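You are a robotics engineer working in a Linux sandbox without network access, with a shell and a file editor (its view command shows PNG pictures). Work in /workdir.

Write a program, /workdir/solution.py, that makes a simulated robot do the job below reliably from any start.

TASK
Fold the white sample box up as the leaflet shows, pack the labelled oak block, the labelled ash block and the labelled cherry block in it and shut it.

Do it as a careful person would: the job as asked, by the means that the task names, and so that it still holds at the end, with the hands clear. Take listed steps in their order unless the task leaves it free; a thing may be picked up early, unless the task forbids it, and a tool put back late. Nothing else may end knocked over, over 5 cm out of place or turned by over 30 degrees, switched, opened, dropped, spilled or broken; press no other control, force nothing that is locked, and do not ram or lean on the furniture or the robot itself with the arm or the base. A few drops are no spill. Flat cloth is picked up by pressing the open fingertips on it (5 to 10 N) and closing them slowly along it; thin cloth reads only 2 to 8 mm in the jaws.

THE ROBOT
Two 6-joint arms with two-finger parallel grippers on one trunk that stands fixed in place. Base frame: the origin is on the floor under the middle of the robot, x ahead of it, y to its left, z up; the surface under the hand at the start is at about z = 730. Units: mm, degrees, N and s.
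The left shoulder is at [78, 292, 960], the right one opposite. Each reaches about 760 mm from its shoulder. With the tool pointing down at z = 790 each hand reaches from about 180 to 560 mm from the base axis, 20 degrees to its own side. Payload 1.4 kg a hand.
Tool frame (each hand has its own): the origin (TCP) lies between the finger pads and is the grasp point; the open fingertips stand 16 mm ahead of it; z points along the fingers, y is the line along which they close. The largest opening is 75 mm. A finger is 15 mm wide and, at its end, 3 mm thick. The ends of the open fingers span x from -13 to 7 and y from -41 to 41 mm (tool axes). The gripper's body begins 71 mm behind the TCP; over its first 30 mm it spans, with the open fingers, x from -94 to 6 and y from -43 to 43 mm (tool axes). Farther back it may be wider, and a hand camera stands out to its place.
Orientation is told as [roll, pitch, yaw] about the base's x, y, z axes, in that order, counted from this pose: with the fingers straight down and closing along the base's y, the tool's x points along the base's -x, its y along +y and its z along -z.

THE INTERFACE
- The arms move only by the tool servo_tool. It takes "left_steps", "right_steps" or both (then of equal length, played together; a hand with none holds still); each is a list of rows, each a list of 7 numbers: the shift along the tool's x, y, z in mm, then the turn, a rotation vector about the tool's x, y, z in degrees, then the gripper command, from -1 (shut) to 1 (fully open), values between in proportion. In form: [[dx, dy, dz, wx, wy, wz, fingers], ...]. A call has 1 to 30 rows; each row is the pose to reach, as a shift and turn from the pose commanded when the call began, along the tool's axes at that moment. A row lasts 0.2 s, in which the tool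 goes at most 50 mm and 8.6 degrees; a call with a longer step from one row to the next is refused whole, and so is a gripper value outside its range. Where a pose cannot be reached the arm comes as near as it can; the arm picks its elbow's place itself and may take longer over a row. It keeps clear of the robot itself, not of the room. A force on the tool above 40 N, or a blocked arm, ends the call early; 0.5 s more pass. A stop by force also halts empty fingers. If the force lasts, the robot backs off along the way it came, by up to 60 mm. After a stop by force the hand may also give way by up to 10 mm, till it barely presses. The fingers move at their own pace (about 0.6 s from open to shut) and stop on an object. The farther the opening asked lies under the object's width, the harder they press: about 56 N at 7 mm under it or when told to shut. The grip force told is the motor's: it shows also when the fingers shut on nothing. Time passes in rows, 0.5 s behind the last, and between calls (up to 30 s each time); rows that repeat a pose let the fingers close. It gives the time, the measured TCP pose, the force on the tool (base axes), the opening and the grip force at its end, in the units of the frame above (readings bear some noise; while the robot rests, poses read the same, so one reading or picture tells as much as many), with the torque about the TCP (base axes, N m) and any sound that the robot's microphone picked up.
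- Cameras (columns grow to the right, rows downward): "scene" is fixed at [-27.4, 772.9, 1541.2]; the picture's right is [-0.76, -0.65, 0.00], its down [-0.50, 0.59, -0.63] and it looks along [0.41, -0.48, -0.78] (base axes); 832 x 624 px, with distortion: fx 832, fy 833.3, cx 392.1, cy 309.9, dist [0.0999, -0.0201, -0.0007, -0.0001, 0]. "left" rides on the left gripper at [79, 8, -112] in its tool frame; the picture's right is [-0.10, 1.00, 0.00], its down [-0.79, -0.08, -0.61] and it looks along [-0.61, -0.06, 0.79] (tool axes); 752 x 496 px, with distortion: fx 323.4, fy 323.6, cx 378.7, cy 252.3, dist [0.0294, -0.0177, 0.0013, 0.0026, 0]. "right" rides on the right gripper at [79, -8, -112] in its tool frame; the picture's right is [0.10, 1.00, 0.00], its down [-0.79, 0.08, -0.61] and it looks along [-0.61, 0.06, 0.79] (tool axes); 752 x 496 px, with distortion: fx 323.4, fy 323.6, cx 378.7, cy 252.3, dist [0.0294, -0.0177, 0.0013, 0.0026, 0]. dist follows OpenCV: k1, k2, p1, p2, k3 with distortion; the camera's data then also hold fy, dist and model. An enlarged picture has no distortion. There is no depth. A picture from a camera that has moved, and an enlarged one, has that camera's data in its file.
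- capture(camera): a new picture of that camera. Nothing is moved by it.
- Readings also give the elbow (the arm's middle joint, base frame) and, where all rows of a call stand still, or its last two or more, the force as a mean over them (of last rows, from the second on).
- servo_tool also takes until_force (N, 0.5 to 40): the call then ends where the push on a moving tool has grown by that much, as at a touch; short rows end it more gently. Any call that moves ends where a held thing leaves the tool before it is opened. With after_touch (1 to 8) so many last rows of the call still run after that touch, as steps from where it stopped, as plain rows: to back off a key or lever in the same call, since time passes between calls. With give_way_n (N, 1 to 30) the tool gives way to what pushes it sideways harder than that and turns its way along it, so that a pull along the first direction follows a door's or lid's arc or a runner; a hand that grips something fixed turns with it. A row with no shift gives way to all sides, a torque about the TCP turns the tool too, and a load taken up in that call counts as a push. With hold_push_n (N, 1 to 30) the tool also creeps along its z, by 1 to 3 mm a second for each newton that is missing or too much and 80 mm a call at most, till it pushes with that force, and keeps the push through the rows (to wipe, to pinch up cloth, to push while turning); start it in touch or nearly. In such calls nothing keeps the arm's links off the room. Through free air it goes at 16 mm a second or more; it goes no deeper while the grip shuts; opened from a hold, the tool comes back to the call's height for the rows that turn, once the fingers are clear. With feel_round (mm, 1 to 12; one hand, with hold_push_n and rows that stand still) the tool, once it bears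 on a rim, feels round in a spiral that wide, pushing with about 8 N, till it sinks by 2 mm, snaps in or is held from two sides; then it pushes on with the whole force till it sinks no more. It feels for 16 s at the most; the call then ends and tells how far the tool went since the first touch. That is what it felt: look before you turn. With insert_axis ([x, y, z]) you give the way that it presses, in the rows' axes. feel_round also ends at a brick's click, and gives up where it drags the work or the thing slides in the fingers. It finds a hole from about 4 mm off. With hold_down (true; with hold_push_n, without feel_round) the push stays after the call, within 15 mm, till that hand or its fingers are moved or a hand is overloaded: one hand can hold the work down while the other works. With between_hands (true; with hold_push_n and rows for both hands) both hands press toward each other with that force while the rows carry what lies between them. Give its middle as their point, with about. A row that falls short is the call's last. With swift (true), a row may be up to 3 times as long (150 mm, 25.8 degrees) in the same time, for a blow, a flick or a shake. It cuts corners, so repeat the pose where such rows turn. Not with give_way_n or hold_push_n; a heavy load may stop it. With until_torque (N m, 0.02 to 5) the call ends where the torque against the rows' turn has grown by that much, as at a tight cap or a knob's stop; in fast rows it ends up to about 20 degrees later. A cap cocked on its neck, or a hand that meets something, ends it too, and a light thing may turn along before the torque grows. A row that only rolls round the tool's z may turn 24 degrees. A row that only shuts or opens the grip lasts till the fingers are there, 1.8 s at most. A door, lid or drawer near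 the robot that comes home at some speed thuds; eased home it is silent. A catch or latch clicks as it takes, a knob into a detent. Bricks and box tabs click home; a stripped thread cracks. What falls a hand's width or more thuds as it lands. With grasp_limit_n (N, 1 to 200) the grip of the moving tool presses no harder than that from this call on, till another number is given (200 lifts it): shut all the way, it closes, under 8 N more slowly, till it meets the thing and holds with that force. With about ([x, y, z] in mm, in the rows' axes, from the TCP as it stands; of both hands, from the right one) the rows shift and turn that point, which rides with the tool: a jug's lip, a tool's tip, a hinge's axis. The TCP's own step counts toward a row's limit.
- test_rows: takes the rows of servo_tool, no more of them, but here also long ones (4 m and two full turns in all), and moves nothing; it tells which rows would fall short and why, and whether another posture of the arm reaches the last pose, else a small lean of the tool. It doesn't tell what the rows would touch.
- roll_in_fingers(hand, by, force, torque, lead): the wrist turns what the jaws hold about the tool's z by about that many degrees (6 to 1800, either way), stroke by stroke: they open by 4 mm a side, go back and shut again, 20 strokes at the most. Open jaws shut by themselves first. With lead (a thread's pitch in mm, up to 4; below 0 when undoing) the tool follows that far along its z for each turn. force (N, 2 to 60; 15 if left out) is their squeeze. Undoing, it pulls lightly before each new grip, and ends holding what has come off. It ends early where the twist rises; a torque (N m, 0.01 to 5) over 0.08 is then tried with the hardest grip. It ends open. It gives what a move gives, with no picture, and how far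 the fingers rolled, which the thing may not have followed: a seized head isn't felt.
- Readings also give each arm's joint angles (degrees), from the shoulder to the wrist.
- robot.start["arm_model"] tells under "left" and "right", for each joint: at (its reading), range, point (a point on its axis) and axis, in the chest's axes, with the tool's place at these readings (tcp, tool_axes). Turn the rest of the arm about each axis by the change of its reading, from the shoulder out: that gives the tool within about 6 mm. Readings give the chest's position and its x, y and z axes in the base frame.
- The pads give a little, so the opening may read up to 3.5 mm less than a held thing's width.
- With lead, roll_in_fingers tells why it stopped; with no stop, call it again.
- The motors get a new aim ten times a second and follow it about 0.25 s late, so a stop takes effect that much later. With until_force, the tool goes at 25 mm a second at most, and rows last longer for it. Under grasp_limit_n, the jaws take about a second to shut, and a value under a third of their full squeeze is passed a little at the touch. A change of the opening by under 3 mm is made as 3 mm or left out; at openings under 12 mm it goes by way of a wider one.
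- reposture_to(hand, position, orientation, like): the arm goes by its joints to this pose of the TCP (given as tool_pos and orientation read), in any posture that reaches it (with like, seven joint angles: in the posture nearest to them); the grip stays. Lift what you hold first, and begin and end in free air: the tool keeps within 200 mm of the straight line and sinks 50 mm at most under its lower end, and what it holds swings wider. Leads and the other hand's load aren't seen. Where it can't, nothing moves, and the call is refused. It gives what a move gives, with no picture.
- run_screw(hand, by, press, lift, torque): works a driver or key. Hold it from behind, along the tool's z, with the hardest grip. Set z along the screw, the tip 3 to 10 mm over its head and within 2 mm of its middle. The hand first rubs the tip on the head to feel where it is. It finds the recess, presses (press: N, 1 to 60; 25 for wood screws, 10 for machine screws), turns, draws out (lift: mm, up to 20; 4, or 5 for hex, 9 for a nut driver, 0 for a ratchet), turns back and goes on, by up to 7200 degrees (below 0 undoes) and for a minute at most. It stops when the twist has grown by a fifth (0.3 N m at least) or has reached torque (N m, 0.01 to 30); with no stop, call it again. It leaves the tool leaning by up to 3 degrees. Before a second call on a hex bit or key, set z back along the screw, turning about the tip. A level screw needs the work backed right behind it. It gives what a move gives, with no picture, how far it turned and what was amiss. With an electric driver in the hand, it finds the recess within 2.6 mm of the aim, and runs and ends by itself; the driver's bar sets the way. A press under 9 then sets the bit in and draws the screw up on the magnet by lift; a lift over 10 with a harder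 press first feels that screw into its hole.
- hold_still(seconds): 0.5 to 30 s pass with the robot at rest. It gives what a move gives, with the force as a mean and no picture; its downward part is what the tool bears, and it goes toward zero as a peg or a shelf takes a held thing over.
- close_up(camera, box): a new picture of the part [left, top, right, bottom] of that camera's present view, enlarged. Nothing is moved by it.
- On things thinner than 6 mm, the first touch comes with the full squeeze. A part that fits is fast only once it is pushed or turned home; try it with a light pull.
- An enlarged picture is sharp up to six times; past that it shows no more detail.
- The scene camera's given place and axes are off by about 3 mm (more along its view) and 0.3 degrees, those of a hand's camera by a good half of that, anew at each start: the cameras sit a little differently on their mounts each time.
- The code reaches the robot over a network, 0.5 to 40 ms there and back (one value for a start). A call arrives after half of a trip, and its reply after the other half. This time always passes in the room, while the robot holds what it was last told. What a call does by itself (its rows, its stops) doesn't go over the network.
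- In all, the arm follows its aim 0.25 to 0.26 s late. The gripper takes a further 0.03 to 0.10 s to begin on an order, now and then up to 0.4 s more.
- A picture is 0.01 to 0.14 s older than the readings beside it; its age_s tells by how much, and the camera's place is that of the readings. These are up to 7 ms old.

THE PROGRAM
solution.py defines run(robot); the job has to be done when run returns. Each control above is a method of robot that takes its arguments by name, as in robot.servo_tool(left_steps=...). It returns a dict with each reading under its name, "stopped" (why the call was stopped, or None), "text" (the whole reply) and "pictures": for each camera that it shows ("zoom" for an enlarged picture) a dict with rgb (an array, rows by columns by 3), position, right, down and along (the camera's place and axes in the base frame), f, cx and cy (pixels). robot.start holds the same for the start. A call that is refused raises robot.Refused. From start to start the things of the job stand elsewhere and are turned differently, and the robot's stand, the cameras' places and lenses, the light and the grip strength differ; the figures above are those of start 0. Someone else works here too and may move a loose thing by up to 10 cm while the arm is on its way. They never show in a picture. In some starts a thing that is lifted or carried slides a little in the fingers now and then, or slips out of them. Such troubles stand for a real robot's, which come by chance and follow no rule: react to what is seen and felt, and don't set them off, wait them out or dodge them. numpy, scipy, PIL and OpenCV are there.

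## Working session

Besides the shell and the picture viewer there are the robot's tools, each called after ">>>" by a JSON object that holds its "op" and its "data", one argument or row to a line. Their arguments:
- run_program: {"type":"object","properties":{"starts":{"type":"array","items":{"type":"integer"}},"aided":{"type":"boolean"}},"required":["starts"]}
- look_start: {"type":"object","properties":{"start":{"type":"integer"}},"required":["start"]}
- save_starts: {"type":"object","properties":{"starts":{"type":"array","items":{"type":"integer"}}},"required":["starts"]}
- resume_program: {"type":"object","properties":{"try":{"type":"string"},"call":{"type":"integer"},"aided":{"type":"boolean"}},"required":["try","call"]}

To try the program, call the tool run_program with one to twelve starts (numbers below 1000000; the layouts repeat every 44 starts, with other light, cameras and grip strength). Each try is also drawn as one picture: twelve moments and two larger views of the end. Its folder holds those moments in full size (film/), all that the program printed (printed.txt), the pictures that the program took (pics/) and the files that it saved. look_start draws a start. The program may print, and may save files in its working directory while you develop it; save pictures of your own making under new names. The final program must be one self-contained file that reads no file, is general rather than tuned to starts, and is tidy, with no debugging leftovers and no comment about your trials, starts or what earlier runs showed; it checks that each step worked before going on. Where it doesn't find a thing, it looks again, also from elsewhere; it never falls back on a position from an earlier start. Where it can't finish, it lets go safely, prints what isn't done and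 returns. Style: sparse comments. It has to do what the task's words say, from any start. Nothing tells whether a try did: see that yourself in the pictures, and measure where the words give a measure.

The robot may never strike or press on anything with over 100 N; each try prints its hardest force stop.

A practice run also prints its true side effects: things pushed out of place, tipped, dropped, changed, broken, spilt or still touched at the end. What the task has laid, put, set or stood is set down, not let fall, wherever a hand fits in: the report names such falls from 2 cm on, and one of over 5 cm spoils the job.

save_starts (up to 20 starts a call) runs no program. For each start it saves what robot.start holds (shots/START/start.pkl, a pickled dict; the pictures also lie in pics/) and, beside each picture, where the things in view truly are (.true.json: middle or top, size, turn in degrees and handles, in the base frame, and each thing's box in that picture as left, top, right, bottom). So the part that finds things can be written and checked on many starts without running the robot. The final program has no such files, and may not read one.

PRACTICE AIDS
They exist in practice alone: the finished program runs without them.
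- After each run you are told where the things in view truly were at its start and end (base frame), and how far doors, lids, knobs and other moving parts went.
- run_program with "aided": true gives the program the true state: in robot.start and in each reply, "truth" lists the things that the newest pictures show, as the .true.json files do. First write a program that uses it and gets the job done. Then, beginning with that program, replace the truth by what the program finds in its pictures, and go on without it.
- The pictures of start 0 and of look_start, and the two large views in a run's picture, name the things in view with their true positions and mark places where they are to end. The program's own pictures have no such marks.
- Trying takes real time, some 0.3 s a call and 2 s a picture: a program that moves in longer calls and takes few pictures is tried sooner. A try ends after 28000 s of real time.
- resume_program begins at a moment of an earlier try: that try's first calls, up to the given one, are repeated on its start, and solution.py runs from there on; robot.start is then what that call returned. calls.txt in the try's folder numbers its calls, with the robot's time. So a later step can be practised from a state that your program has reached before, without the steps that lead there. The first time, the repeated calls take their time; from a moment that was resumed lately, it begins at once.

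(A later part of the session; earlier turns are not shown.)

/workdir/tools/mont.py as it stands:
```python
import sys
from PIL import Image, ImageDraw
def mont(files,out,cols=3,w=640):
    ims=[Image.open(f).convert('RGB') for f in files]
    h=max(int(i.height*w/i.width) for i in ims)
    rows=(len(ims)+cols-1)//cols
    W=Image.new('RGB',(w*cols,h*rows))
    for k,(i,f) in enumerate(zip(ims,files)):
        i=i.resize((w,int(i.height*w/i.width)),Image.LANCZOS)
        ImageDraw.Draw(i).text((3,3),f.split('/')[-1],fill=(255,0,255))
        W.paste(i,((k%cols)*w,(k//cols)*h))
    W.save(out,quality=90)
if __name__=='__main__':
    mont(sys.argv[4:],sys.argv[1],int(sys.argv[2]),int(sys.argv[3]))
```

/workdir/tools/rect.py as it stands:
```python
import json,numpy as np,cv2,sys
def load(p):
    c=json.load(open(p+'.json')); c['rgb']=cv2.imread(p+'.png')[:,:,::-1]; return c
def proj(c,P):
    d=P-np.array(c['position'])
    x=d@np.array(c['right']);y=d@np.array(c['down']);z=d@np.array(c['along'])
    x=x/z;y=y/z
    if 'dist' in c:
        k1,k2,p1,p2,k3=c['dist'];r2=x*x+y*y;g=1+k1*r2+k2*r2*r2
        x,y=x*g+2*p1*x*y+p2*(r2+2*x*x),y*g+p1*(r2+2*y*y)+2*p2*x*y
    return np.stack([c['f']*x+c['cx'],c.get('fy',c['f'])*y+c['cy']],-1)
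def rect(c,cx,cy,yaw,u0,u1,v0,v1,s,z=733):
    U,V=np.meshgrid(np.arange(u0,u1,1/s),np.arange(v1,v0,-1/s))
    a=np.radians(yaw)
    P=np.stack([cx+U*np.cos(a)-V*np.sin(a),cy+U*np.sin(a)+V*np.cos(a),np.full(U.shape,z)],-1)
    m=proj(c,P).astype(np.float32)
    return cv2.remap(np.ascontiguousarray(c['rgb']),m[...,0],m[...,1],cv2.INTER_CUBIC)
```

View /workdir/view/a.jpg

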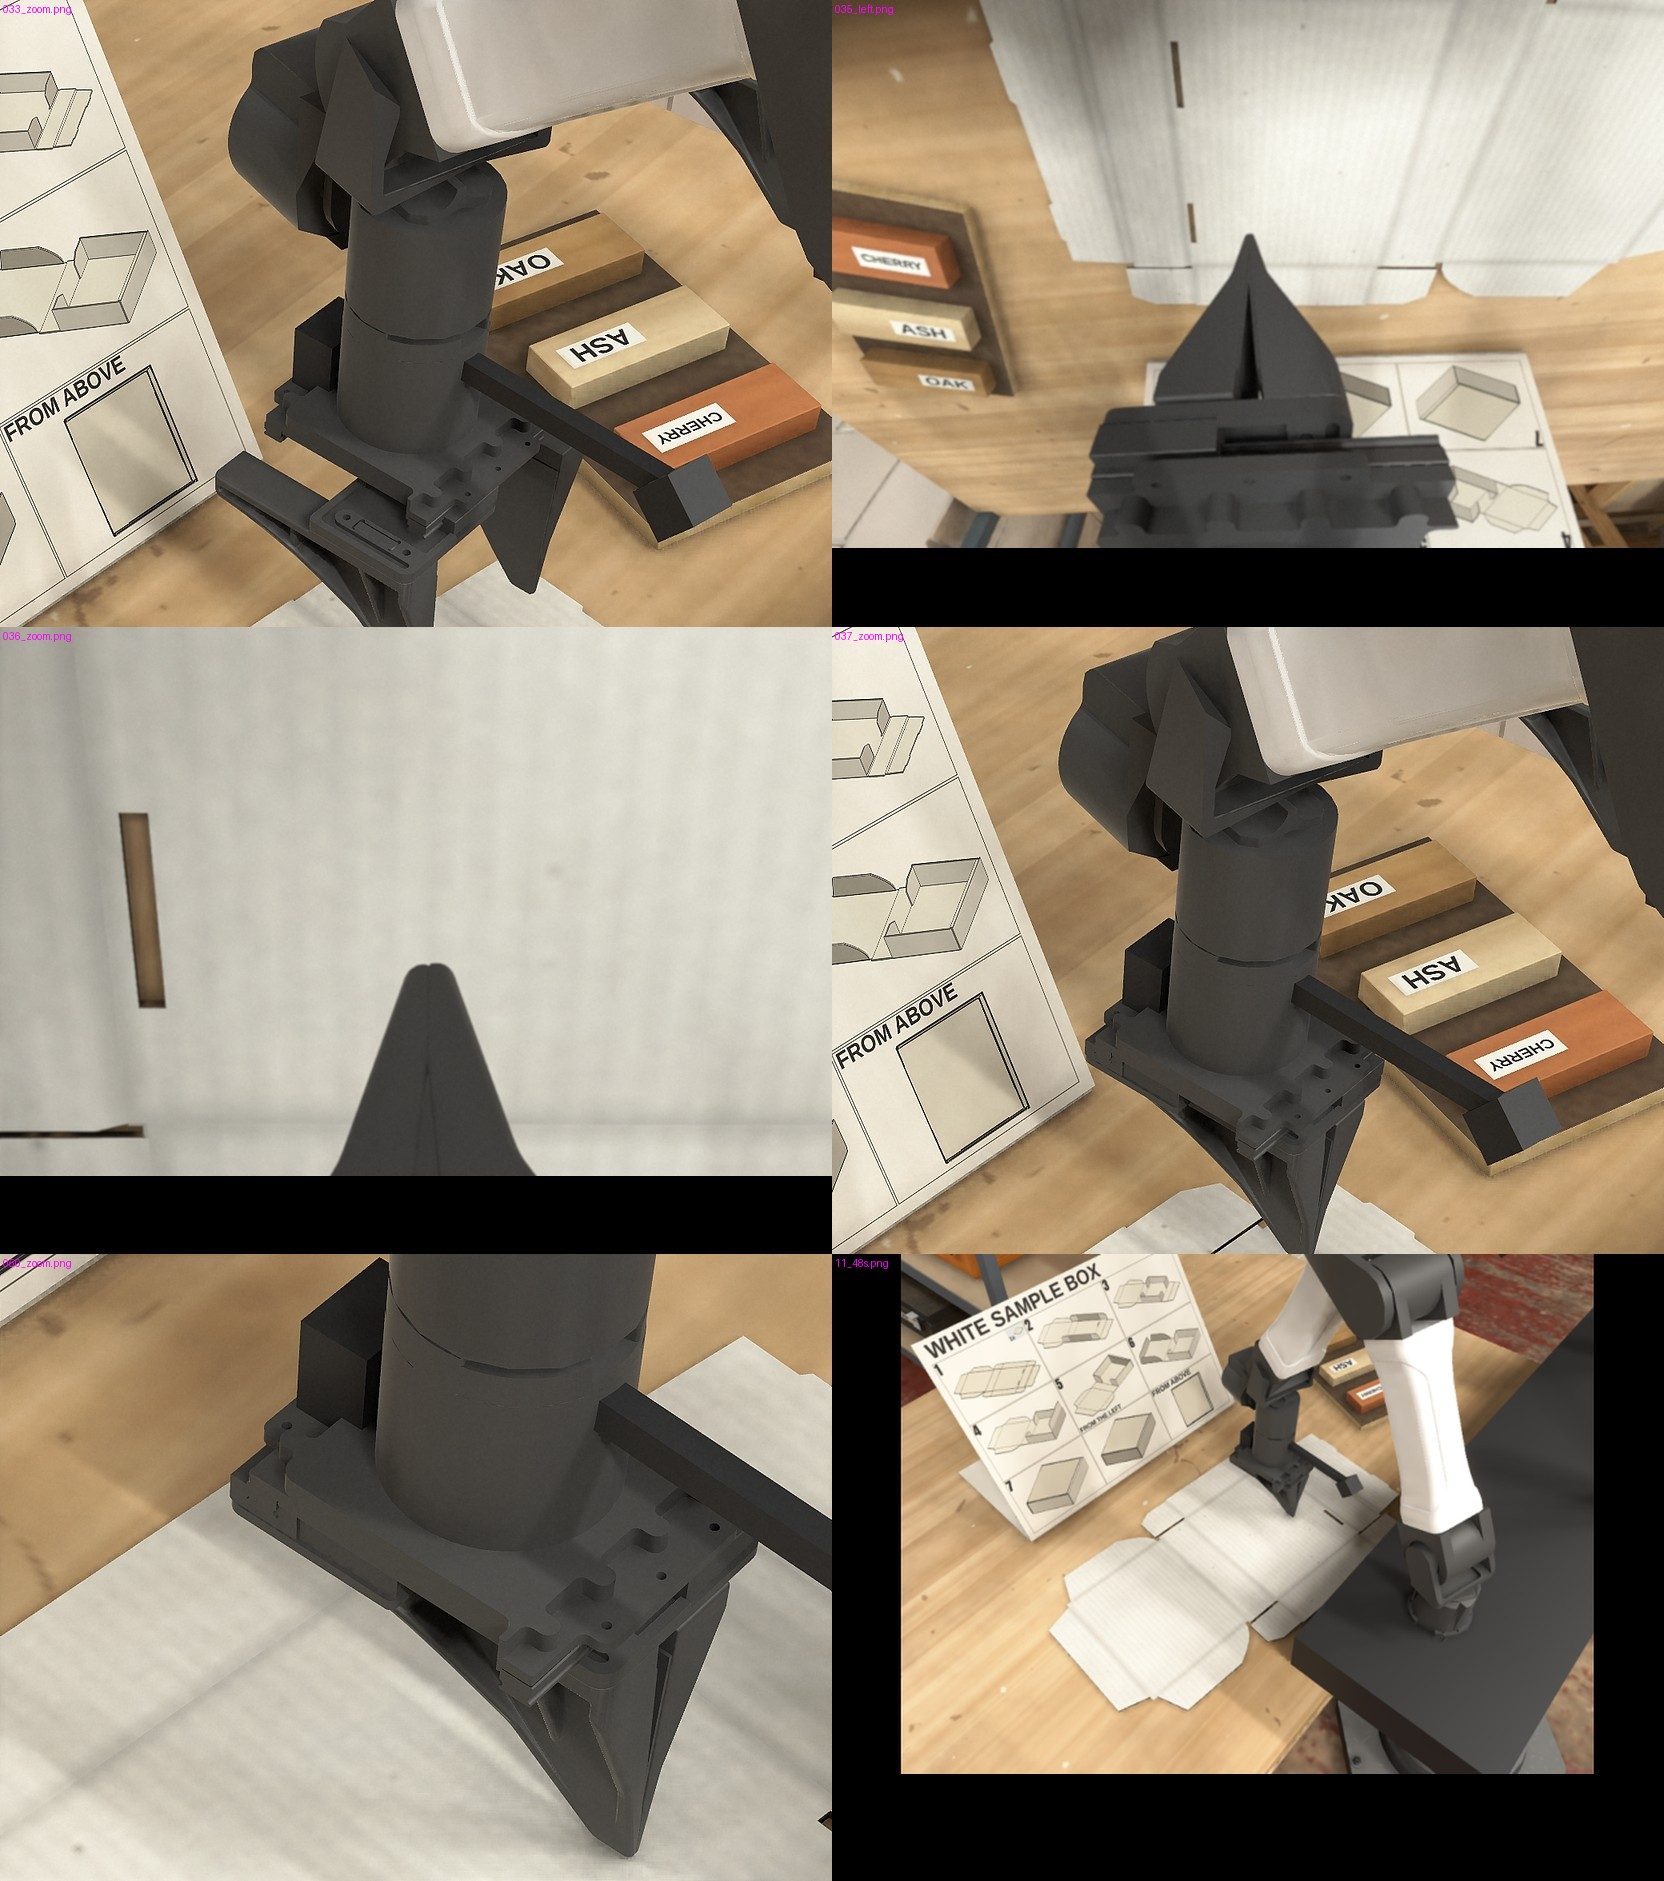

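View /workdir/runs/005_start0/film.png

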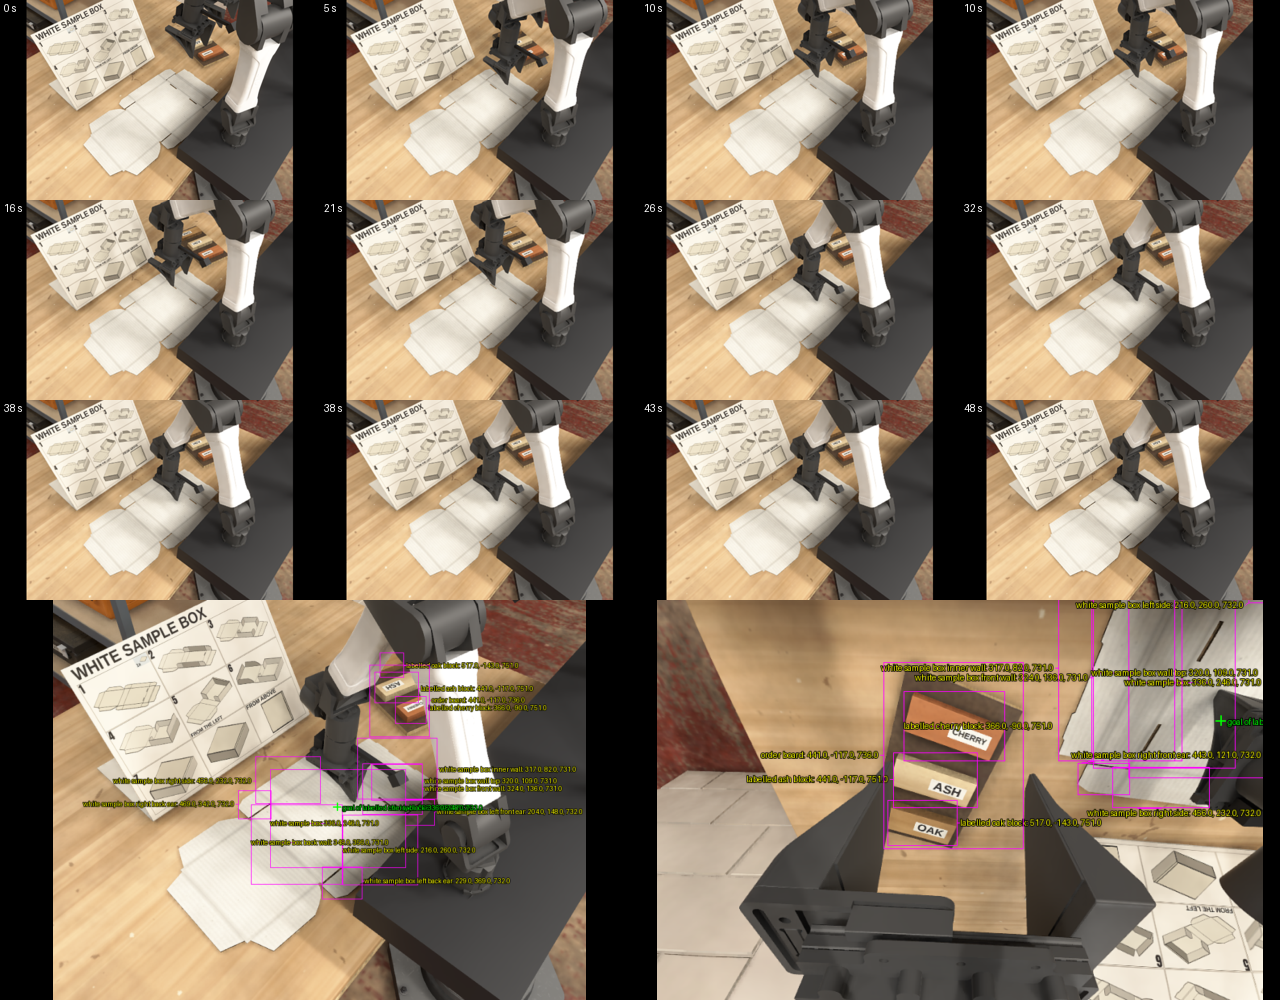

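```bash
cd /workdir
mkdir -p src exp; cat > src/dev0.py <<'E'
import pickle, time
import numpy as np, cv2
from scipy.spatial.transform import Rotation as Rot, Slerp
DOWN=np.diag([-1.,1,-1])
def rv(v): return Rot.from_rotvec(np.asarray(v,float),degrees=True).as_matrix()
def T(R=np.eye(3),p=(0,0,0)):
    M=np.eye(4); M[:3,:3]=R; M[:3,3]=p; return M
def inv(M): return T(M[:3,:3].T,-M[:3,:3].T@M[:3,3])
def pose(r,h):
    return T(Rot.from_euler('xyz',r[h+'_orientation'],degrees=True).as_matrix()@DOWN,r[h+'_tool_pos'])
def ori(yaw=0,tilt=0,tdir=0):
    """fingers down, yawed; then the fingers are tipped by tilt to point toward azimuth tdir"""
    a=np.radians(tdir)
    return rv(tilt*np.array([np.sin(a),-np.cos(a),0]))@rv([0,0,yaw])@DOWN
TIP=np.array([0,0,16.])
def tip(p,R,off=TIP): return T(R,np.asarray(p,float)-R@off)
class Bot:
    def __init__(s,robot):
        s.robot=robot; s.r=robot.start; s.log=[]
        s.cmd={h:pose(s.r,h) for h in ('left','right')}
        s.g={h:s.r[h+'_opening'] for h in s.cmd}
        try:
            st=pickle.load(open('/workdir/state.pkl','rb'))
        except Exception: st=None
    def now(s,h): return pose(s.r,h)
    def rec(s,kind,r):
        d={k:v for k,v in r.items() if k not in('pictures','text')}
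        d['kind']=kind; d['cmd']={h:s.cmd[h].copy() for h in s.cmd}; d['n']=len(s.log)+1
        s.log.append(d); return r
    def save(s): pickle.dump(s.log,open('log.pkl','wb'))
    def dense(s,A,pts,step,astep):
        out=[]
        for B in pts:
            w=Rot.from_matrix(A[:3,:3].T@B[:3,:3]).as_rotvec(degrees=True)
            n=max(1,int(np.ceil(max(np.linalg.norm(B[:3,3]-A[:3,3])/step,np.linalg.norm(w)/astep))))
            out+=[T(A[:3,:3]@rv(w*i/n),A[:3,3]+(B[:3,3]-A[:3,3])*i/n) for i in range(1,n+1)]
            A=B
        return out
    def go(s,step=35,astep=8,g=None,hold=0,kw={},**hands):
        P={h:s.dense(s.cmd[h],v if isinstance(v,list) else [v],step,astep) for h,v in hands.items()}
        n=max(len(v) for v in P.values())+hold
        for h in P:
            P[h]+=[P[h][-1]]*(n-len(P[h]))
            if g is not None: s.g[h]=g
        for i in range(0,n,30):
            rows={}
            for h in P:
                I=inv(s.cmd[h]); rows[h+'_steps']=[]
                for B in P[h][i:i+30]:
                    D=I@B
                    rows[h+'_steps'].append([*map(float,D[:3,3]),*map(float,Rot.from_matrix(D[:3,:3]).as_rotvec(degrees=True)),float(s.g[h]/37.5-1)])
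                s.cmd[h]=B
            s.r=s.rec('servo',s.robot.servo_tool(**rows,**kw))
            extra=[k for k in s.r if not k.startswith(('left_','right_','chest','time','text','pictures','stopped','truth','left joints','right joints'))]
            if s.r['stopped'] or extra: print('  !!',s.r['stopped'],{k:s.r[k] for k in extra})
            if s.r['stopped']:
                for h in P: s.cmd[h]=s.now(h)
                break
        return s.r
    def grip(s,h,g,**kw): return s.go(g=g,kw=kw,**{h:s.cmd[h]})
    def cap(s,c):
        r=s.robot.capture(camera=c); s.rec('cap '+c,{**s.r,**r}); s.truth=r.get('truth'); return r['pictures'][c]
    def zoom(s,c,box):
        r=s.robot.close_up(camera=c,box=[int(round(b)) for b in box]); s.rec('zoom '+c,{**s.r,**r}); s.truth=r.get('truth'); return r['pictures']['zoom']
    def zoom_at(s,P,half,c='scene'):
        cam=s.robot.start['pictures'][c]; d=np.asarray(P)-cam['position']; z=d@cam['along']
        x=cam['f']*(d@cam['right'])/z+cam['cx']; y=cam['f']*(d@cam['down'])/z+cam['cy']; k=cam['f']*half/z
        return s.zoom(c,[max(0,x-k*4/3),max(0,y-k),min(832,x+k*4/3),min(624,y+k)])
    def show(s,h,tag=''):
        M=s.now(h); print(f"{len(s.log):3d} {s.r['time']:.1f} {tag} {h} tip",(M[:3,3]+M[:3,:3]@TIP).round(1),'cmd',(s.cmd[h][:3,3]+s.cmd[h][:3,:3]@TIP).round(1),'F',s.r[h+'_force'],'g',s.r[h+'_opening'])
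    def angles(s):
        print('     ',{t['name'][17:]:t['now'] for t in s.truth if 'now' in t and abs(t['now'])>0.4},[(t['centre'],t['yaw'],t['tilt']) for t in s.truth if t['name']=='white sample box'])
def run(robot):
    b=Bot(robot)
    try: main(b)
    finally: b.save()
E
cat > exp/e1.py <<'E'
def main(b):
    cam=b.robot.start['pictures']['scene']['position']
    P=np.array([380,300,850.]); v=cam-P; v/=np.linalg.norm(v)
    # left gripper seen along its y, then along its x
    z=np.array([0.8,-0.1,-0.4]); z-=v*(z@v); z/=np.linalg.norm(z)
    z=np.cross(v,np.cross([0.0,0,-1],v)); z/=np.linalg.norm(z)
    z=rv(v*60)@z
    if z[0]<0: z=rv(v*-120)@z
    print(z)
    for name,R in [('y',np.c_[np.cross(v,z),v,z]),('x',np.c_[v,np.cross(z,v),z])]:
        M=T(R,P+z*60)
        b.go(left=M); b.show('left'); print(b.r['left_joint angles'])
        for g in (0,75):
            b.grip('left',g); b.zoom_at(P-z*20,130); b.zoom_at(P+z*40,60)
    rng=np.random.default_rng(0)
    for h,n,c,az in (('left',16,(330,250),0),('right',14,(320,170),55)):
        if h=='right': b.go(left=tip((300,480,950),ori(30)))
        b.grip(h,0)
        for i in range(n):
            p=np.array([c[0],c[1],800])+rng.uniform(-1,1,3)*[70,80,40]
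            R=ori(az+rng.uniform(-80,80),rng.uniform(0,35) if h=='left' else rng.uniform(35,50),rng.uniform(-180,180) if h=='left' else az+rng.uniform(-25,25))
            if h=='left' and p[0]<300: R=ori(az+rng.uniform(-80,80),rng.uniform(0,30),rng.uniform(90,270))
            b.go(**{h:tip(p,R)}); b.show(h); b.cap(h)
E
cat src/dev0.py exp/e1.py > solution.py
```

```text
(no output)
```

>>> {"op": "run_program", "data": {
  "starts": [0]
}}

```text
start 0: the program ran to its end; ended at 86 s after 77 calls; force stops 0; side effects: none; picture: runs/006_start0/film.png
truly, at the start (base frame, mm): white sample box middle [336.0, 246.0, 731.0], turned -7.0 degrees; labelled oak block middle [517.0, -143.0, 751.0], turned 71.0 degrees; white sample box inside top [336.0, 248.0, 733.0], turned -7.0 degrees; labelled ash block middle [441.0, -117.0, 751.0], turned 71.0 degrees; labelled cherry block middle [366.0, -90.0, 751.0], turned 71.0 degrees; order board middle [441.0, -117.0, 736.0], turned 71.0 degrees; white sample box inner wall middle [317.0, 82.0, 731.0], turned to 0.0 degrees (shut 90.0, open 0.0); white sample box front wall middle [324.0, 136.0, 731.0], turned to -0.0 degrees (shut 90.0, open 0.0); white sample box wall top middle [320.0, 109.0, 731.0], turned to -0.0 degrees (shut 90.0, open 0.0); white sample box left front ear middle [204.0, 148.0, 731.0], turned to -0.0 degrees (shut 90.0, open 0.0); white sample box left side middle [216.0, 260.0, 731.0], turned to 0.0 degrees (shut 90.0, open 0.0); white sample box right front ear middle [443.0, 121.0, 731.0], turned to -0.0 degrees (shut 90.0, open 0.0); white sample box right side middle [456.0, 232.0, 731.0], turned to 0.0 degrees (shut 90.0, open 0.0); white sample box back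 wall middle [349.0, 356.0, 731.0], turned to -0.0 degrees (shut 90.0, open 0.0); white sample box left back ear middle [229.0, 369.0, 731.0], turned to 0.0 degrees (shut 90.0, open 0.0); white sample box right back ear middle [469.0, 342.0, 731.0], turned to 0.0 degrees (shut 90.0, open 0.0)
truly, at the end (base frame, mm): white sample box middle [336.0, 246.0, 731.0], turned -7.0 degrees; labelled oak block middle [517.0, -143.0, 751.0], turned 71.0 degrees; white sample box inside top [336.0, 248.0, 733.0], turned -7.0 degrees; labelled cherry block middle [366.0, -90.0, 751.0], turned 71.0 degrees; white sample box front wall middle [324.0, 136.0, 731.0], turned to -0.0 degrees (shut 90.0, open 0.0); white sample box wall top middle [320.0, 109.0, 731.0], turned to -0.0 degrees (shut 90.0, open 0.0); white sample box inner wall middle [317.0, 82.0, 731.0], turned to 0.0 degrees (shut 90.0, open 0.0); white sample box right front ear middle [443.0, 121.0, 731.0], turned to -0.0 degrees (shut 90.0, open 0.0); white sample box right side middle [456.0, 232.0, 731.0], turned to 0.0 degrees (shut 90.0, open 0.0); white sample box left front ear middle [204.0, 148.0, 731.0], turned to -0.0 degrees (shut 90.0, open 0.0); white sample box left side middle [216.0, 260.0, 731.0], turned to 0.0 degrees (shut 90.0, open 0.0); white sample box back wall middle [349.0, 356.0, 731.0], turned to -0.0 degrees (shut 90.0, open 0.0); white sample box right back ear middle [469.0, 342.0, 731.0], turned to 0.0 degrees (shut 90.0, open 0.0); white sample box left back ear middle [229.0, 369.0, 731.0], turned to 0.0 degrees (shut 90.0, open 0.0); white sample box left lid wing middle [252.0, 477.0, 731.0], turned to 0.0 degrees (shut 90.0, open 0.0); white sample box lid middle [361.0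, 461.0, 731.0], turned to 0.0 degrees (shut 90.0, open 0.0)
truly, parts that move: white sample box inner wall turns from 90 (shut) to 0 (open) degrees: 0 at the start, 0 to 0 on the way, 0 at the end; white sample box front wall turns from 90 (shut) to 0 (open) degrees: -0 at the start, -0 to -0 on the way, -0 at the end; white sample box wall top turns from 90 (shut) to 0 (open) degrees: -0 at the start, -0 to -0 on the way, -0 at the end; white sample box left front ear turns from 90 (shut) to 0 (open) degrees: -0 at the start, -0 to -0 on the way, -0 at the end; white sample box left side turns from 90 (shut) to 0 (open) degrees: 0 at the start, 0 to 0 on the way, 0 at the end; white sample box right front ear turns from 90 (shut) to 0 (open) degrees: -0 at the start, -0 to -0 on the way, -0 at the end; white sample box right side turns from 90 (shut) to 0 (open) degrees: 0 at the start, 0 to 0 on the way, 0 at the end; white sample box back wall turns from 90 (shut) to 0 (open) degrees: -0 at the start, -0 to -0 on the way, -0 at the end
0, -0.6, 2.2] g 0.0
 24 27.9  left tip [347.8 230.  838.4] cmd [346.2 231.4 839.8] F [-0.1, -0.9, -0.7] g 0.0
 26 29.9  left tip [356.8 232.  771.7] cmd [356.4 232.2 770.8] F [-7.1, -1.3, 2.3] g 0.0
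 28 32.0  left tip [326.5 311.3 829. ] cmd [328.  312.3 834.7] F [5.2, -0.7, -2.7] g 0.0
 30 34.8  left tip [343.  224.2 792.9] cmd [343.2 224.1 791.3] F [-3.7, 3.6, 0.7] g 0.0
 32 37.7  left tip [276.3 302.3 821.2] cmd [271.8 303.2 823. ] F [1.7, -1.9, 0.3] g 0.0
 34 39.3  left tip [372.9 210.  766.2] cmd [371.5 206.9 764.2] F [-6.9, 3.2, 2.7] g 0.0
 36 41.2  left tip [340.3 218.  811.2] cmd [341.2 217.8 813.8] F [3.6, -1.5, -0.5] g 0.0
 38 43.0  left tip [274.1 268.1 834.9] cmd [274.8 270.7 834.2] F [-3.1, -1.1, 0.8] g 0.0
 40 44.5  left tip [393.8 242.2 822.7] cmd [392.9 243.6 820.6] F [-4.8, 2.5, 1.3] g 0.0
 42 47.1  left tip [315.8 288.3 814.7] cmd [318.1 287.5 816.9] F [6.3, -0.1, -1.4] g 0.0
 44 48.6  left tip [392.5 320.8 762.3] cmd [389.8 324.9 761.2] F [-9.8, -1.3, 1.8] g 0.0
 46 50.0  left tip [277.9 324.7 828.3] cmd [280.8 325.6 831.2] F [4.6, 0.8, -1.9] g 0.0
 50 55.1  right tip [327.8 161.8 843. ] cmd [325.5 160.8 834.5] F [-2.5, -4.0, 2.5] g 0.0
 52 58.5  right tip [254.2 205.3 767.9] cmd [254.  205.1 761.3] F [0.5, -2.9, 1.2] g 0.0
  !! None {'right hand out of reach, approached as far as the arm can': "row 9 (row 9: the arm would meet the robot's body; short by 2.0 mm and 8.0 degrees)"}
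 54 60.8  right tip [259.3 223.6 770.8] cmd [259.3 224.6 765.3] F [-3.8, -5.4, 1.1] g 0.0
 56 64.0  right tip [335.1 134.3 779.4] cmd [328.7 131.4 779.3] F [2.0, 1.2, -0.1] g 0.0
 58 65.1  right tip [290.  180.2 798.8] cmd [290.4 183.8 804.3] F [-0.5, -2.0, -2.2] g 0.0
 60 66.3  right tip [302.8 226.6 823. ] cmd [307.8 220.9 810.1] F [-2.6, -9.3, 1.1] g 0.0
 62 69.0  right tip [329.2 233.1 784.6] cmd [333.1 225.7 771.6] F [-3.6, -8.6, 2.9] g 0.0
 64 71.5  right tip [365.  168.7 834.2] cmd [365.2 156.5 826.4] F [5.1, 7.6, -3.4] g 0.0
 66 75.8  right tip [346.3 140.9 818.4] cmd [341.4 133.8 816.2] F [-1.1, -0.7, -1.5] g 0.0
 68 78.3  right tip [261.4 148.7 790.5] cmd [258.3 150.9 794.4] F [4.8, 6.4, -2.7] g 0.0
 70 80.7  right tip [294.6 134.4 827.1] cmd [293.2 133.2 829. ] F [1.0, 1.1, -1.1] g 0.0
 72 82.1  right tip [396.1 150.4 791.1] cmd [389.3 140.6 774.6] F [-1.1, -1.2, 1.5] g 0.0
 74 83.6  right tip [375.7 253.2 838.6] cmd [384.2 238.1 819.9] F [-5.3, -16.0, 0.3] g 0.0
 76 86.3  right tip [341.  208.5 771.8] cmd [343.8 204.3 773.4] F [3.6, 6.5, -1.1] g 0.0
```

```bash
cd /workdir; d=$(ls -d runs/* | tail -1); ls $d;  python3 tools/mont.py view/a.jpg 2 832 $(ls $d/pics/*zoom.png | head -8 | sed -n '1p;2p;3p;5p;7p;8p')
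```

```text
calls.txt
film
film.png
log.pkl
pics
printed.txt
solution.py
```

View /workdir/view/a.jpg

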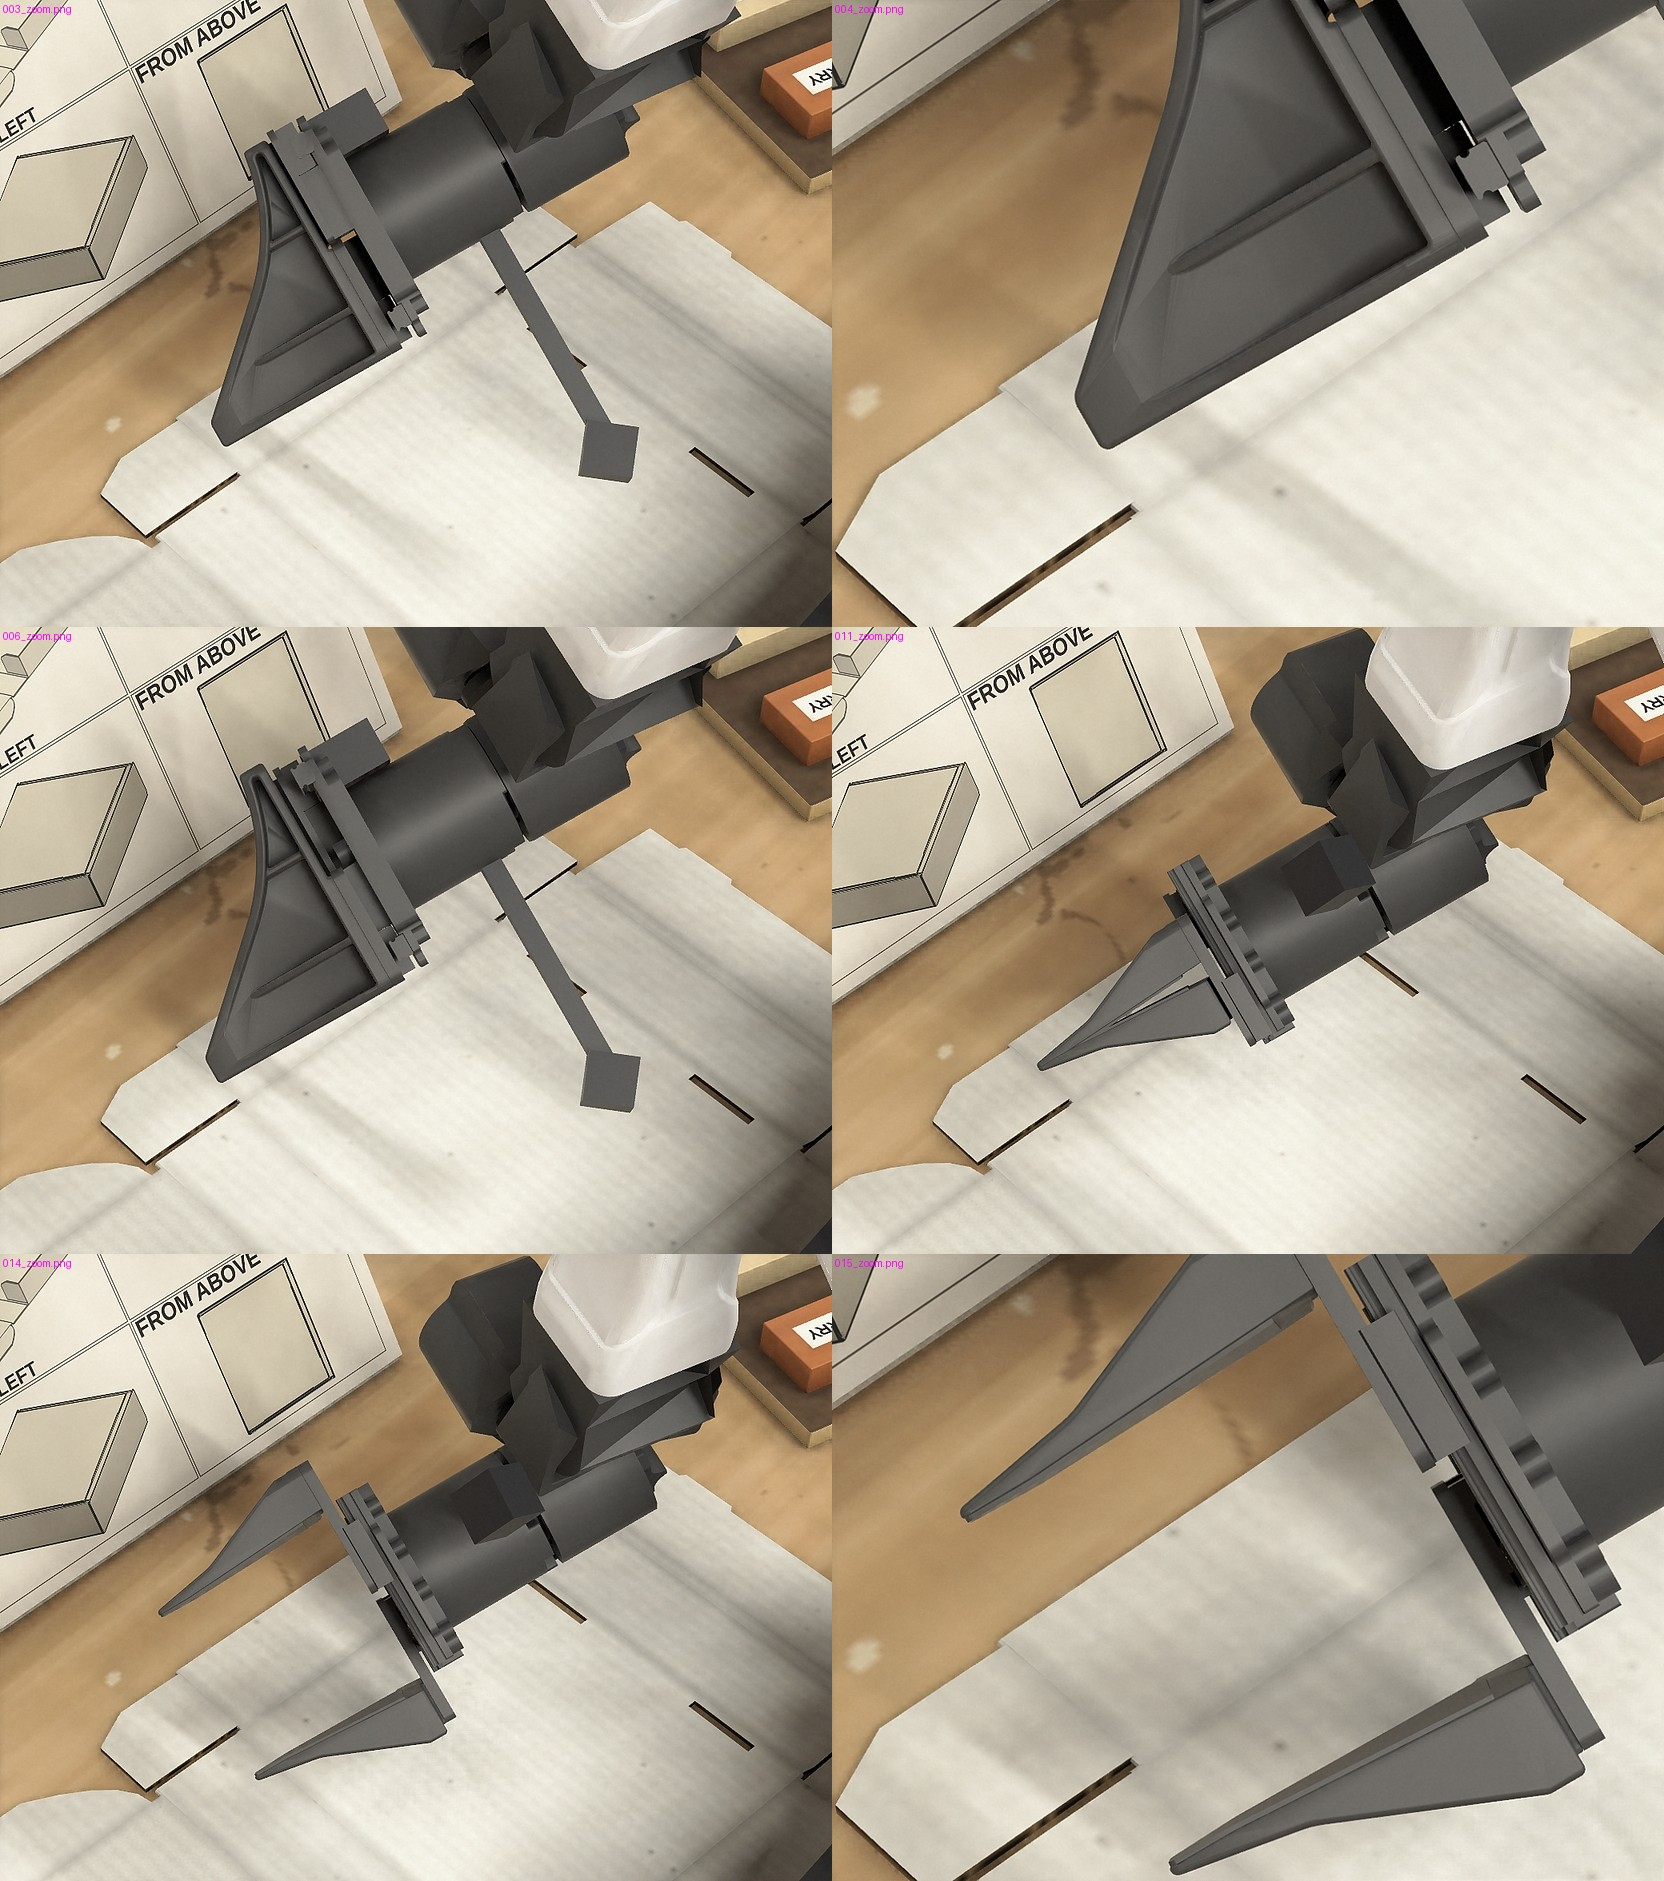

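```bash
cd /workdir; python3 - <<'E'
import sys,pickle; sys.path.insert(0,'tools')
from rect import *
exec(open('src/dev0.py').read())
L=pickle.load(open('runs/006_start0/log.pkl','rb'))
ims=[]
for n,ax in ((3,0),(11,1),(14,1)):
    c=load(f'runs/006_start0/pics/{n:03d}_zoom'); M=pose(L[n-1],'left'); s=2.5
    lo,hi=(-150,110) if ax==0 else (-100,100)
    A,Z=np.meshgrid(np.arange(lo,hi,1/s),np.arange(-260,30,1/s))
    P=np.zeros(A.shape+(3,)); P[...,ax]=A; P[...,2]=Z
    m=proj(c,P@M[:3,:3].T+M[:3,3]).astype(np.float32)
    im=cv2.remap(np.ascontiguousarray(c['rgb']),m[...,0],m[...,1],cv2.INTER_CUBIC)
    for u in range(lo//20*20+20,hi,20):
        cv2.line(im,(int((u-lo)*s),0),(int((u-lo)*s),im.shape[0]),(0,160,255) if u else (255,0,0),1); cv2.putText(im,str(u),(int((u-lo)*s)+2,im.shape[0]-4),0,0.4,(255,0,0))
    for v in range(-260,30,20):
        cv2.line(im,(0,int((v+260)*s)),(im.shape[1],int((v+260)*s)),(0,160,255) if v else (255,0,0),1); cv2.putText(im,str(v),(2,int((v+260)*s)-2),0,0.4,(255,0,0))
    ims.append(im)
cv2.imwrite('view/a.png',np.hstack(ims)[:,:,::-1])
# FK check
st=pickle.load(open('shots/0/start.pkl','rb'))
for h in ('left','right'):
    m=st['arm_model'][h]
    def fk(q):
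        M=np.eye(4)
        for i in (0,1,3,4,5,6):
            a=np.array(m['axis'][i]);a/=np.linalg.norm(a);R=rv(a*(q[i]-m['at'][i]));p=np.array(m['point'][i]);M=M@T(R,p-R@p)
        return T(p=(0,0,960))@M@T(np.array(m['tool_axes']).T,m['tcp'])
    E=[(fk(r[h+'_joint angles'])[:3,3]-pose(r,h)[:3,3]) for r in L if r['kind']=='servo']
    print(h,np.mean(E,0).round(2),np.std(E,0).round(2),np.abs(E).max(0).round(2), max(np.degrees(Rot.from_matrix(fk(r[h+'_joint angles'])[:3,:3].T@pose(r,h)[:3,:3]).magnitude()) for r in L))
    # zero pose
    q=[0,0,0,90,0,90,0]; M=np.eye(4)
    for i in (0,1,3,4,5,6):
        a=np.array(m['axis'][i]);a/=np.linalg.norm(a);p=np.array(m['point'][i]);print(i,(M[:3,:3]@p+M[:3,3]).round(1),(M[:3,:3]@a).round(3));R=rv(a*(q[i]-m['at'][i]));M=M@T(R,p-R@p)
    print(fk(q).round(3))
E
```

```text
left [0.03 0.12 0.08] [0.18 0.24 0.18] [0.42 0.69 0.49] 0.1710196545654017
0 [ 60.  300.  -40.9] [ 0.  0. -1.]
1 [ 80.  299.9   0. ] [0. 1. 0.]
3 [ 80. 300. 264.] [ 0.  1. -0.]
4 [325.  299.9 324. ] [ 0.  1. -0.]
5 [399.  299.9 363.5] [ 0. -0.  1.]
6 [434.3 300.  324.1] [-1.  0. -0.]
[[-0.000000e+00  0.000000e+00  1.000000e+00  5.653030e+02]
 [-0.000000e+00  1.000000e+00 -0.000000e+00  3.000100e+02]
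 [-1.000000e+00 -0.000000e+00  0.000000e+00  1.240079e+03]
 [ 0.000000e+00  0.000000e+00  0.000000e+00  1.000000e+00]]
right [-0.08 -0.09 -0.05] [0.23 0.2  0.11] [0.57 0.55 0.41] 0.13036578947001393
0 [  60.  -300.   -40.9] [0. 0. 1.]
1 [  80. -300.    0.] [-0.  1.  0.]
3 [  80.  -299.9  264. ] [-0.  1. -0.]
4 [ 325.1 -300.   324. ] [-0.  1. -0.]
5 [ 399.1 -300.   363.4] [ 0.  0. -1.]
6 [ 434.4 -300.   324. ] [1. 0. 0.]
[[ 0.000000e+00 -0.000000e+00  1.000000e+00  5.653200e+02]
 [ 0.000000e+00  1.000000e+00  0.000000e+00 -2.999290e+02]
 [-1.000000e+00  0.000000e+00  0.000000e+00  1.239957e+03]
 [ 0.000000e+00  0.000000e+00  0.000000e+00  1.000000e+00]]
```

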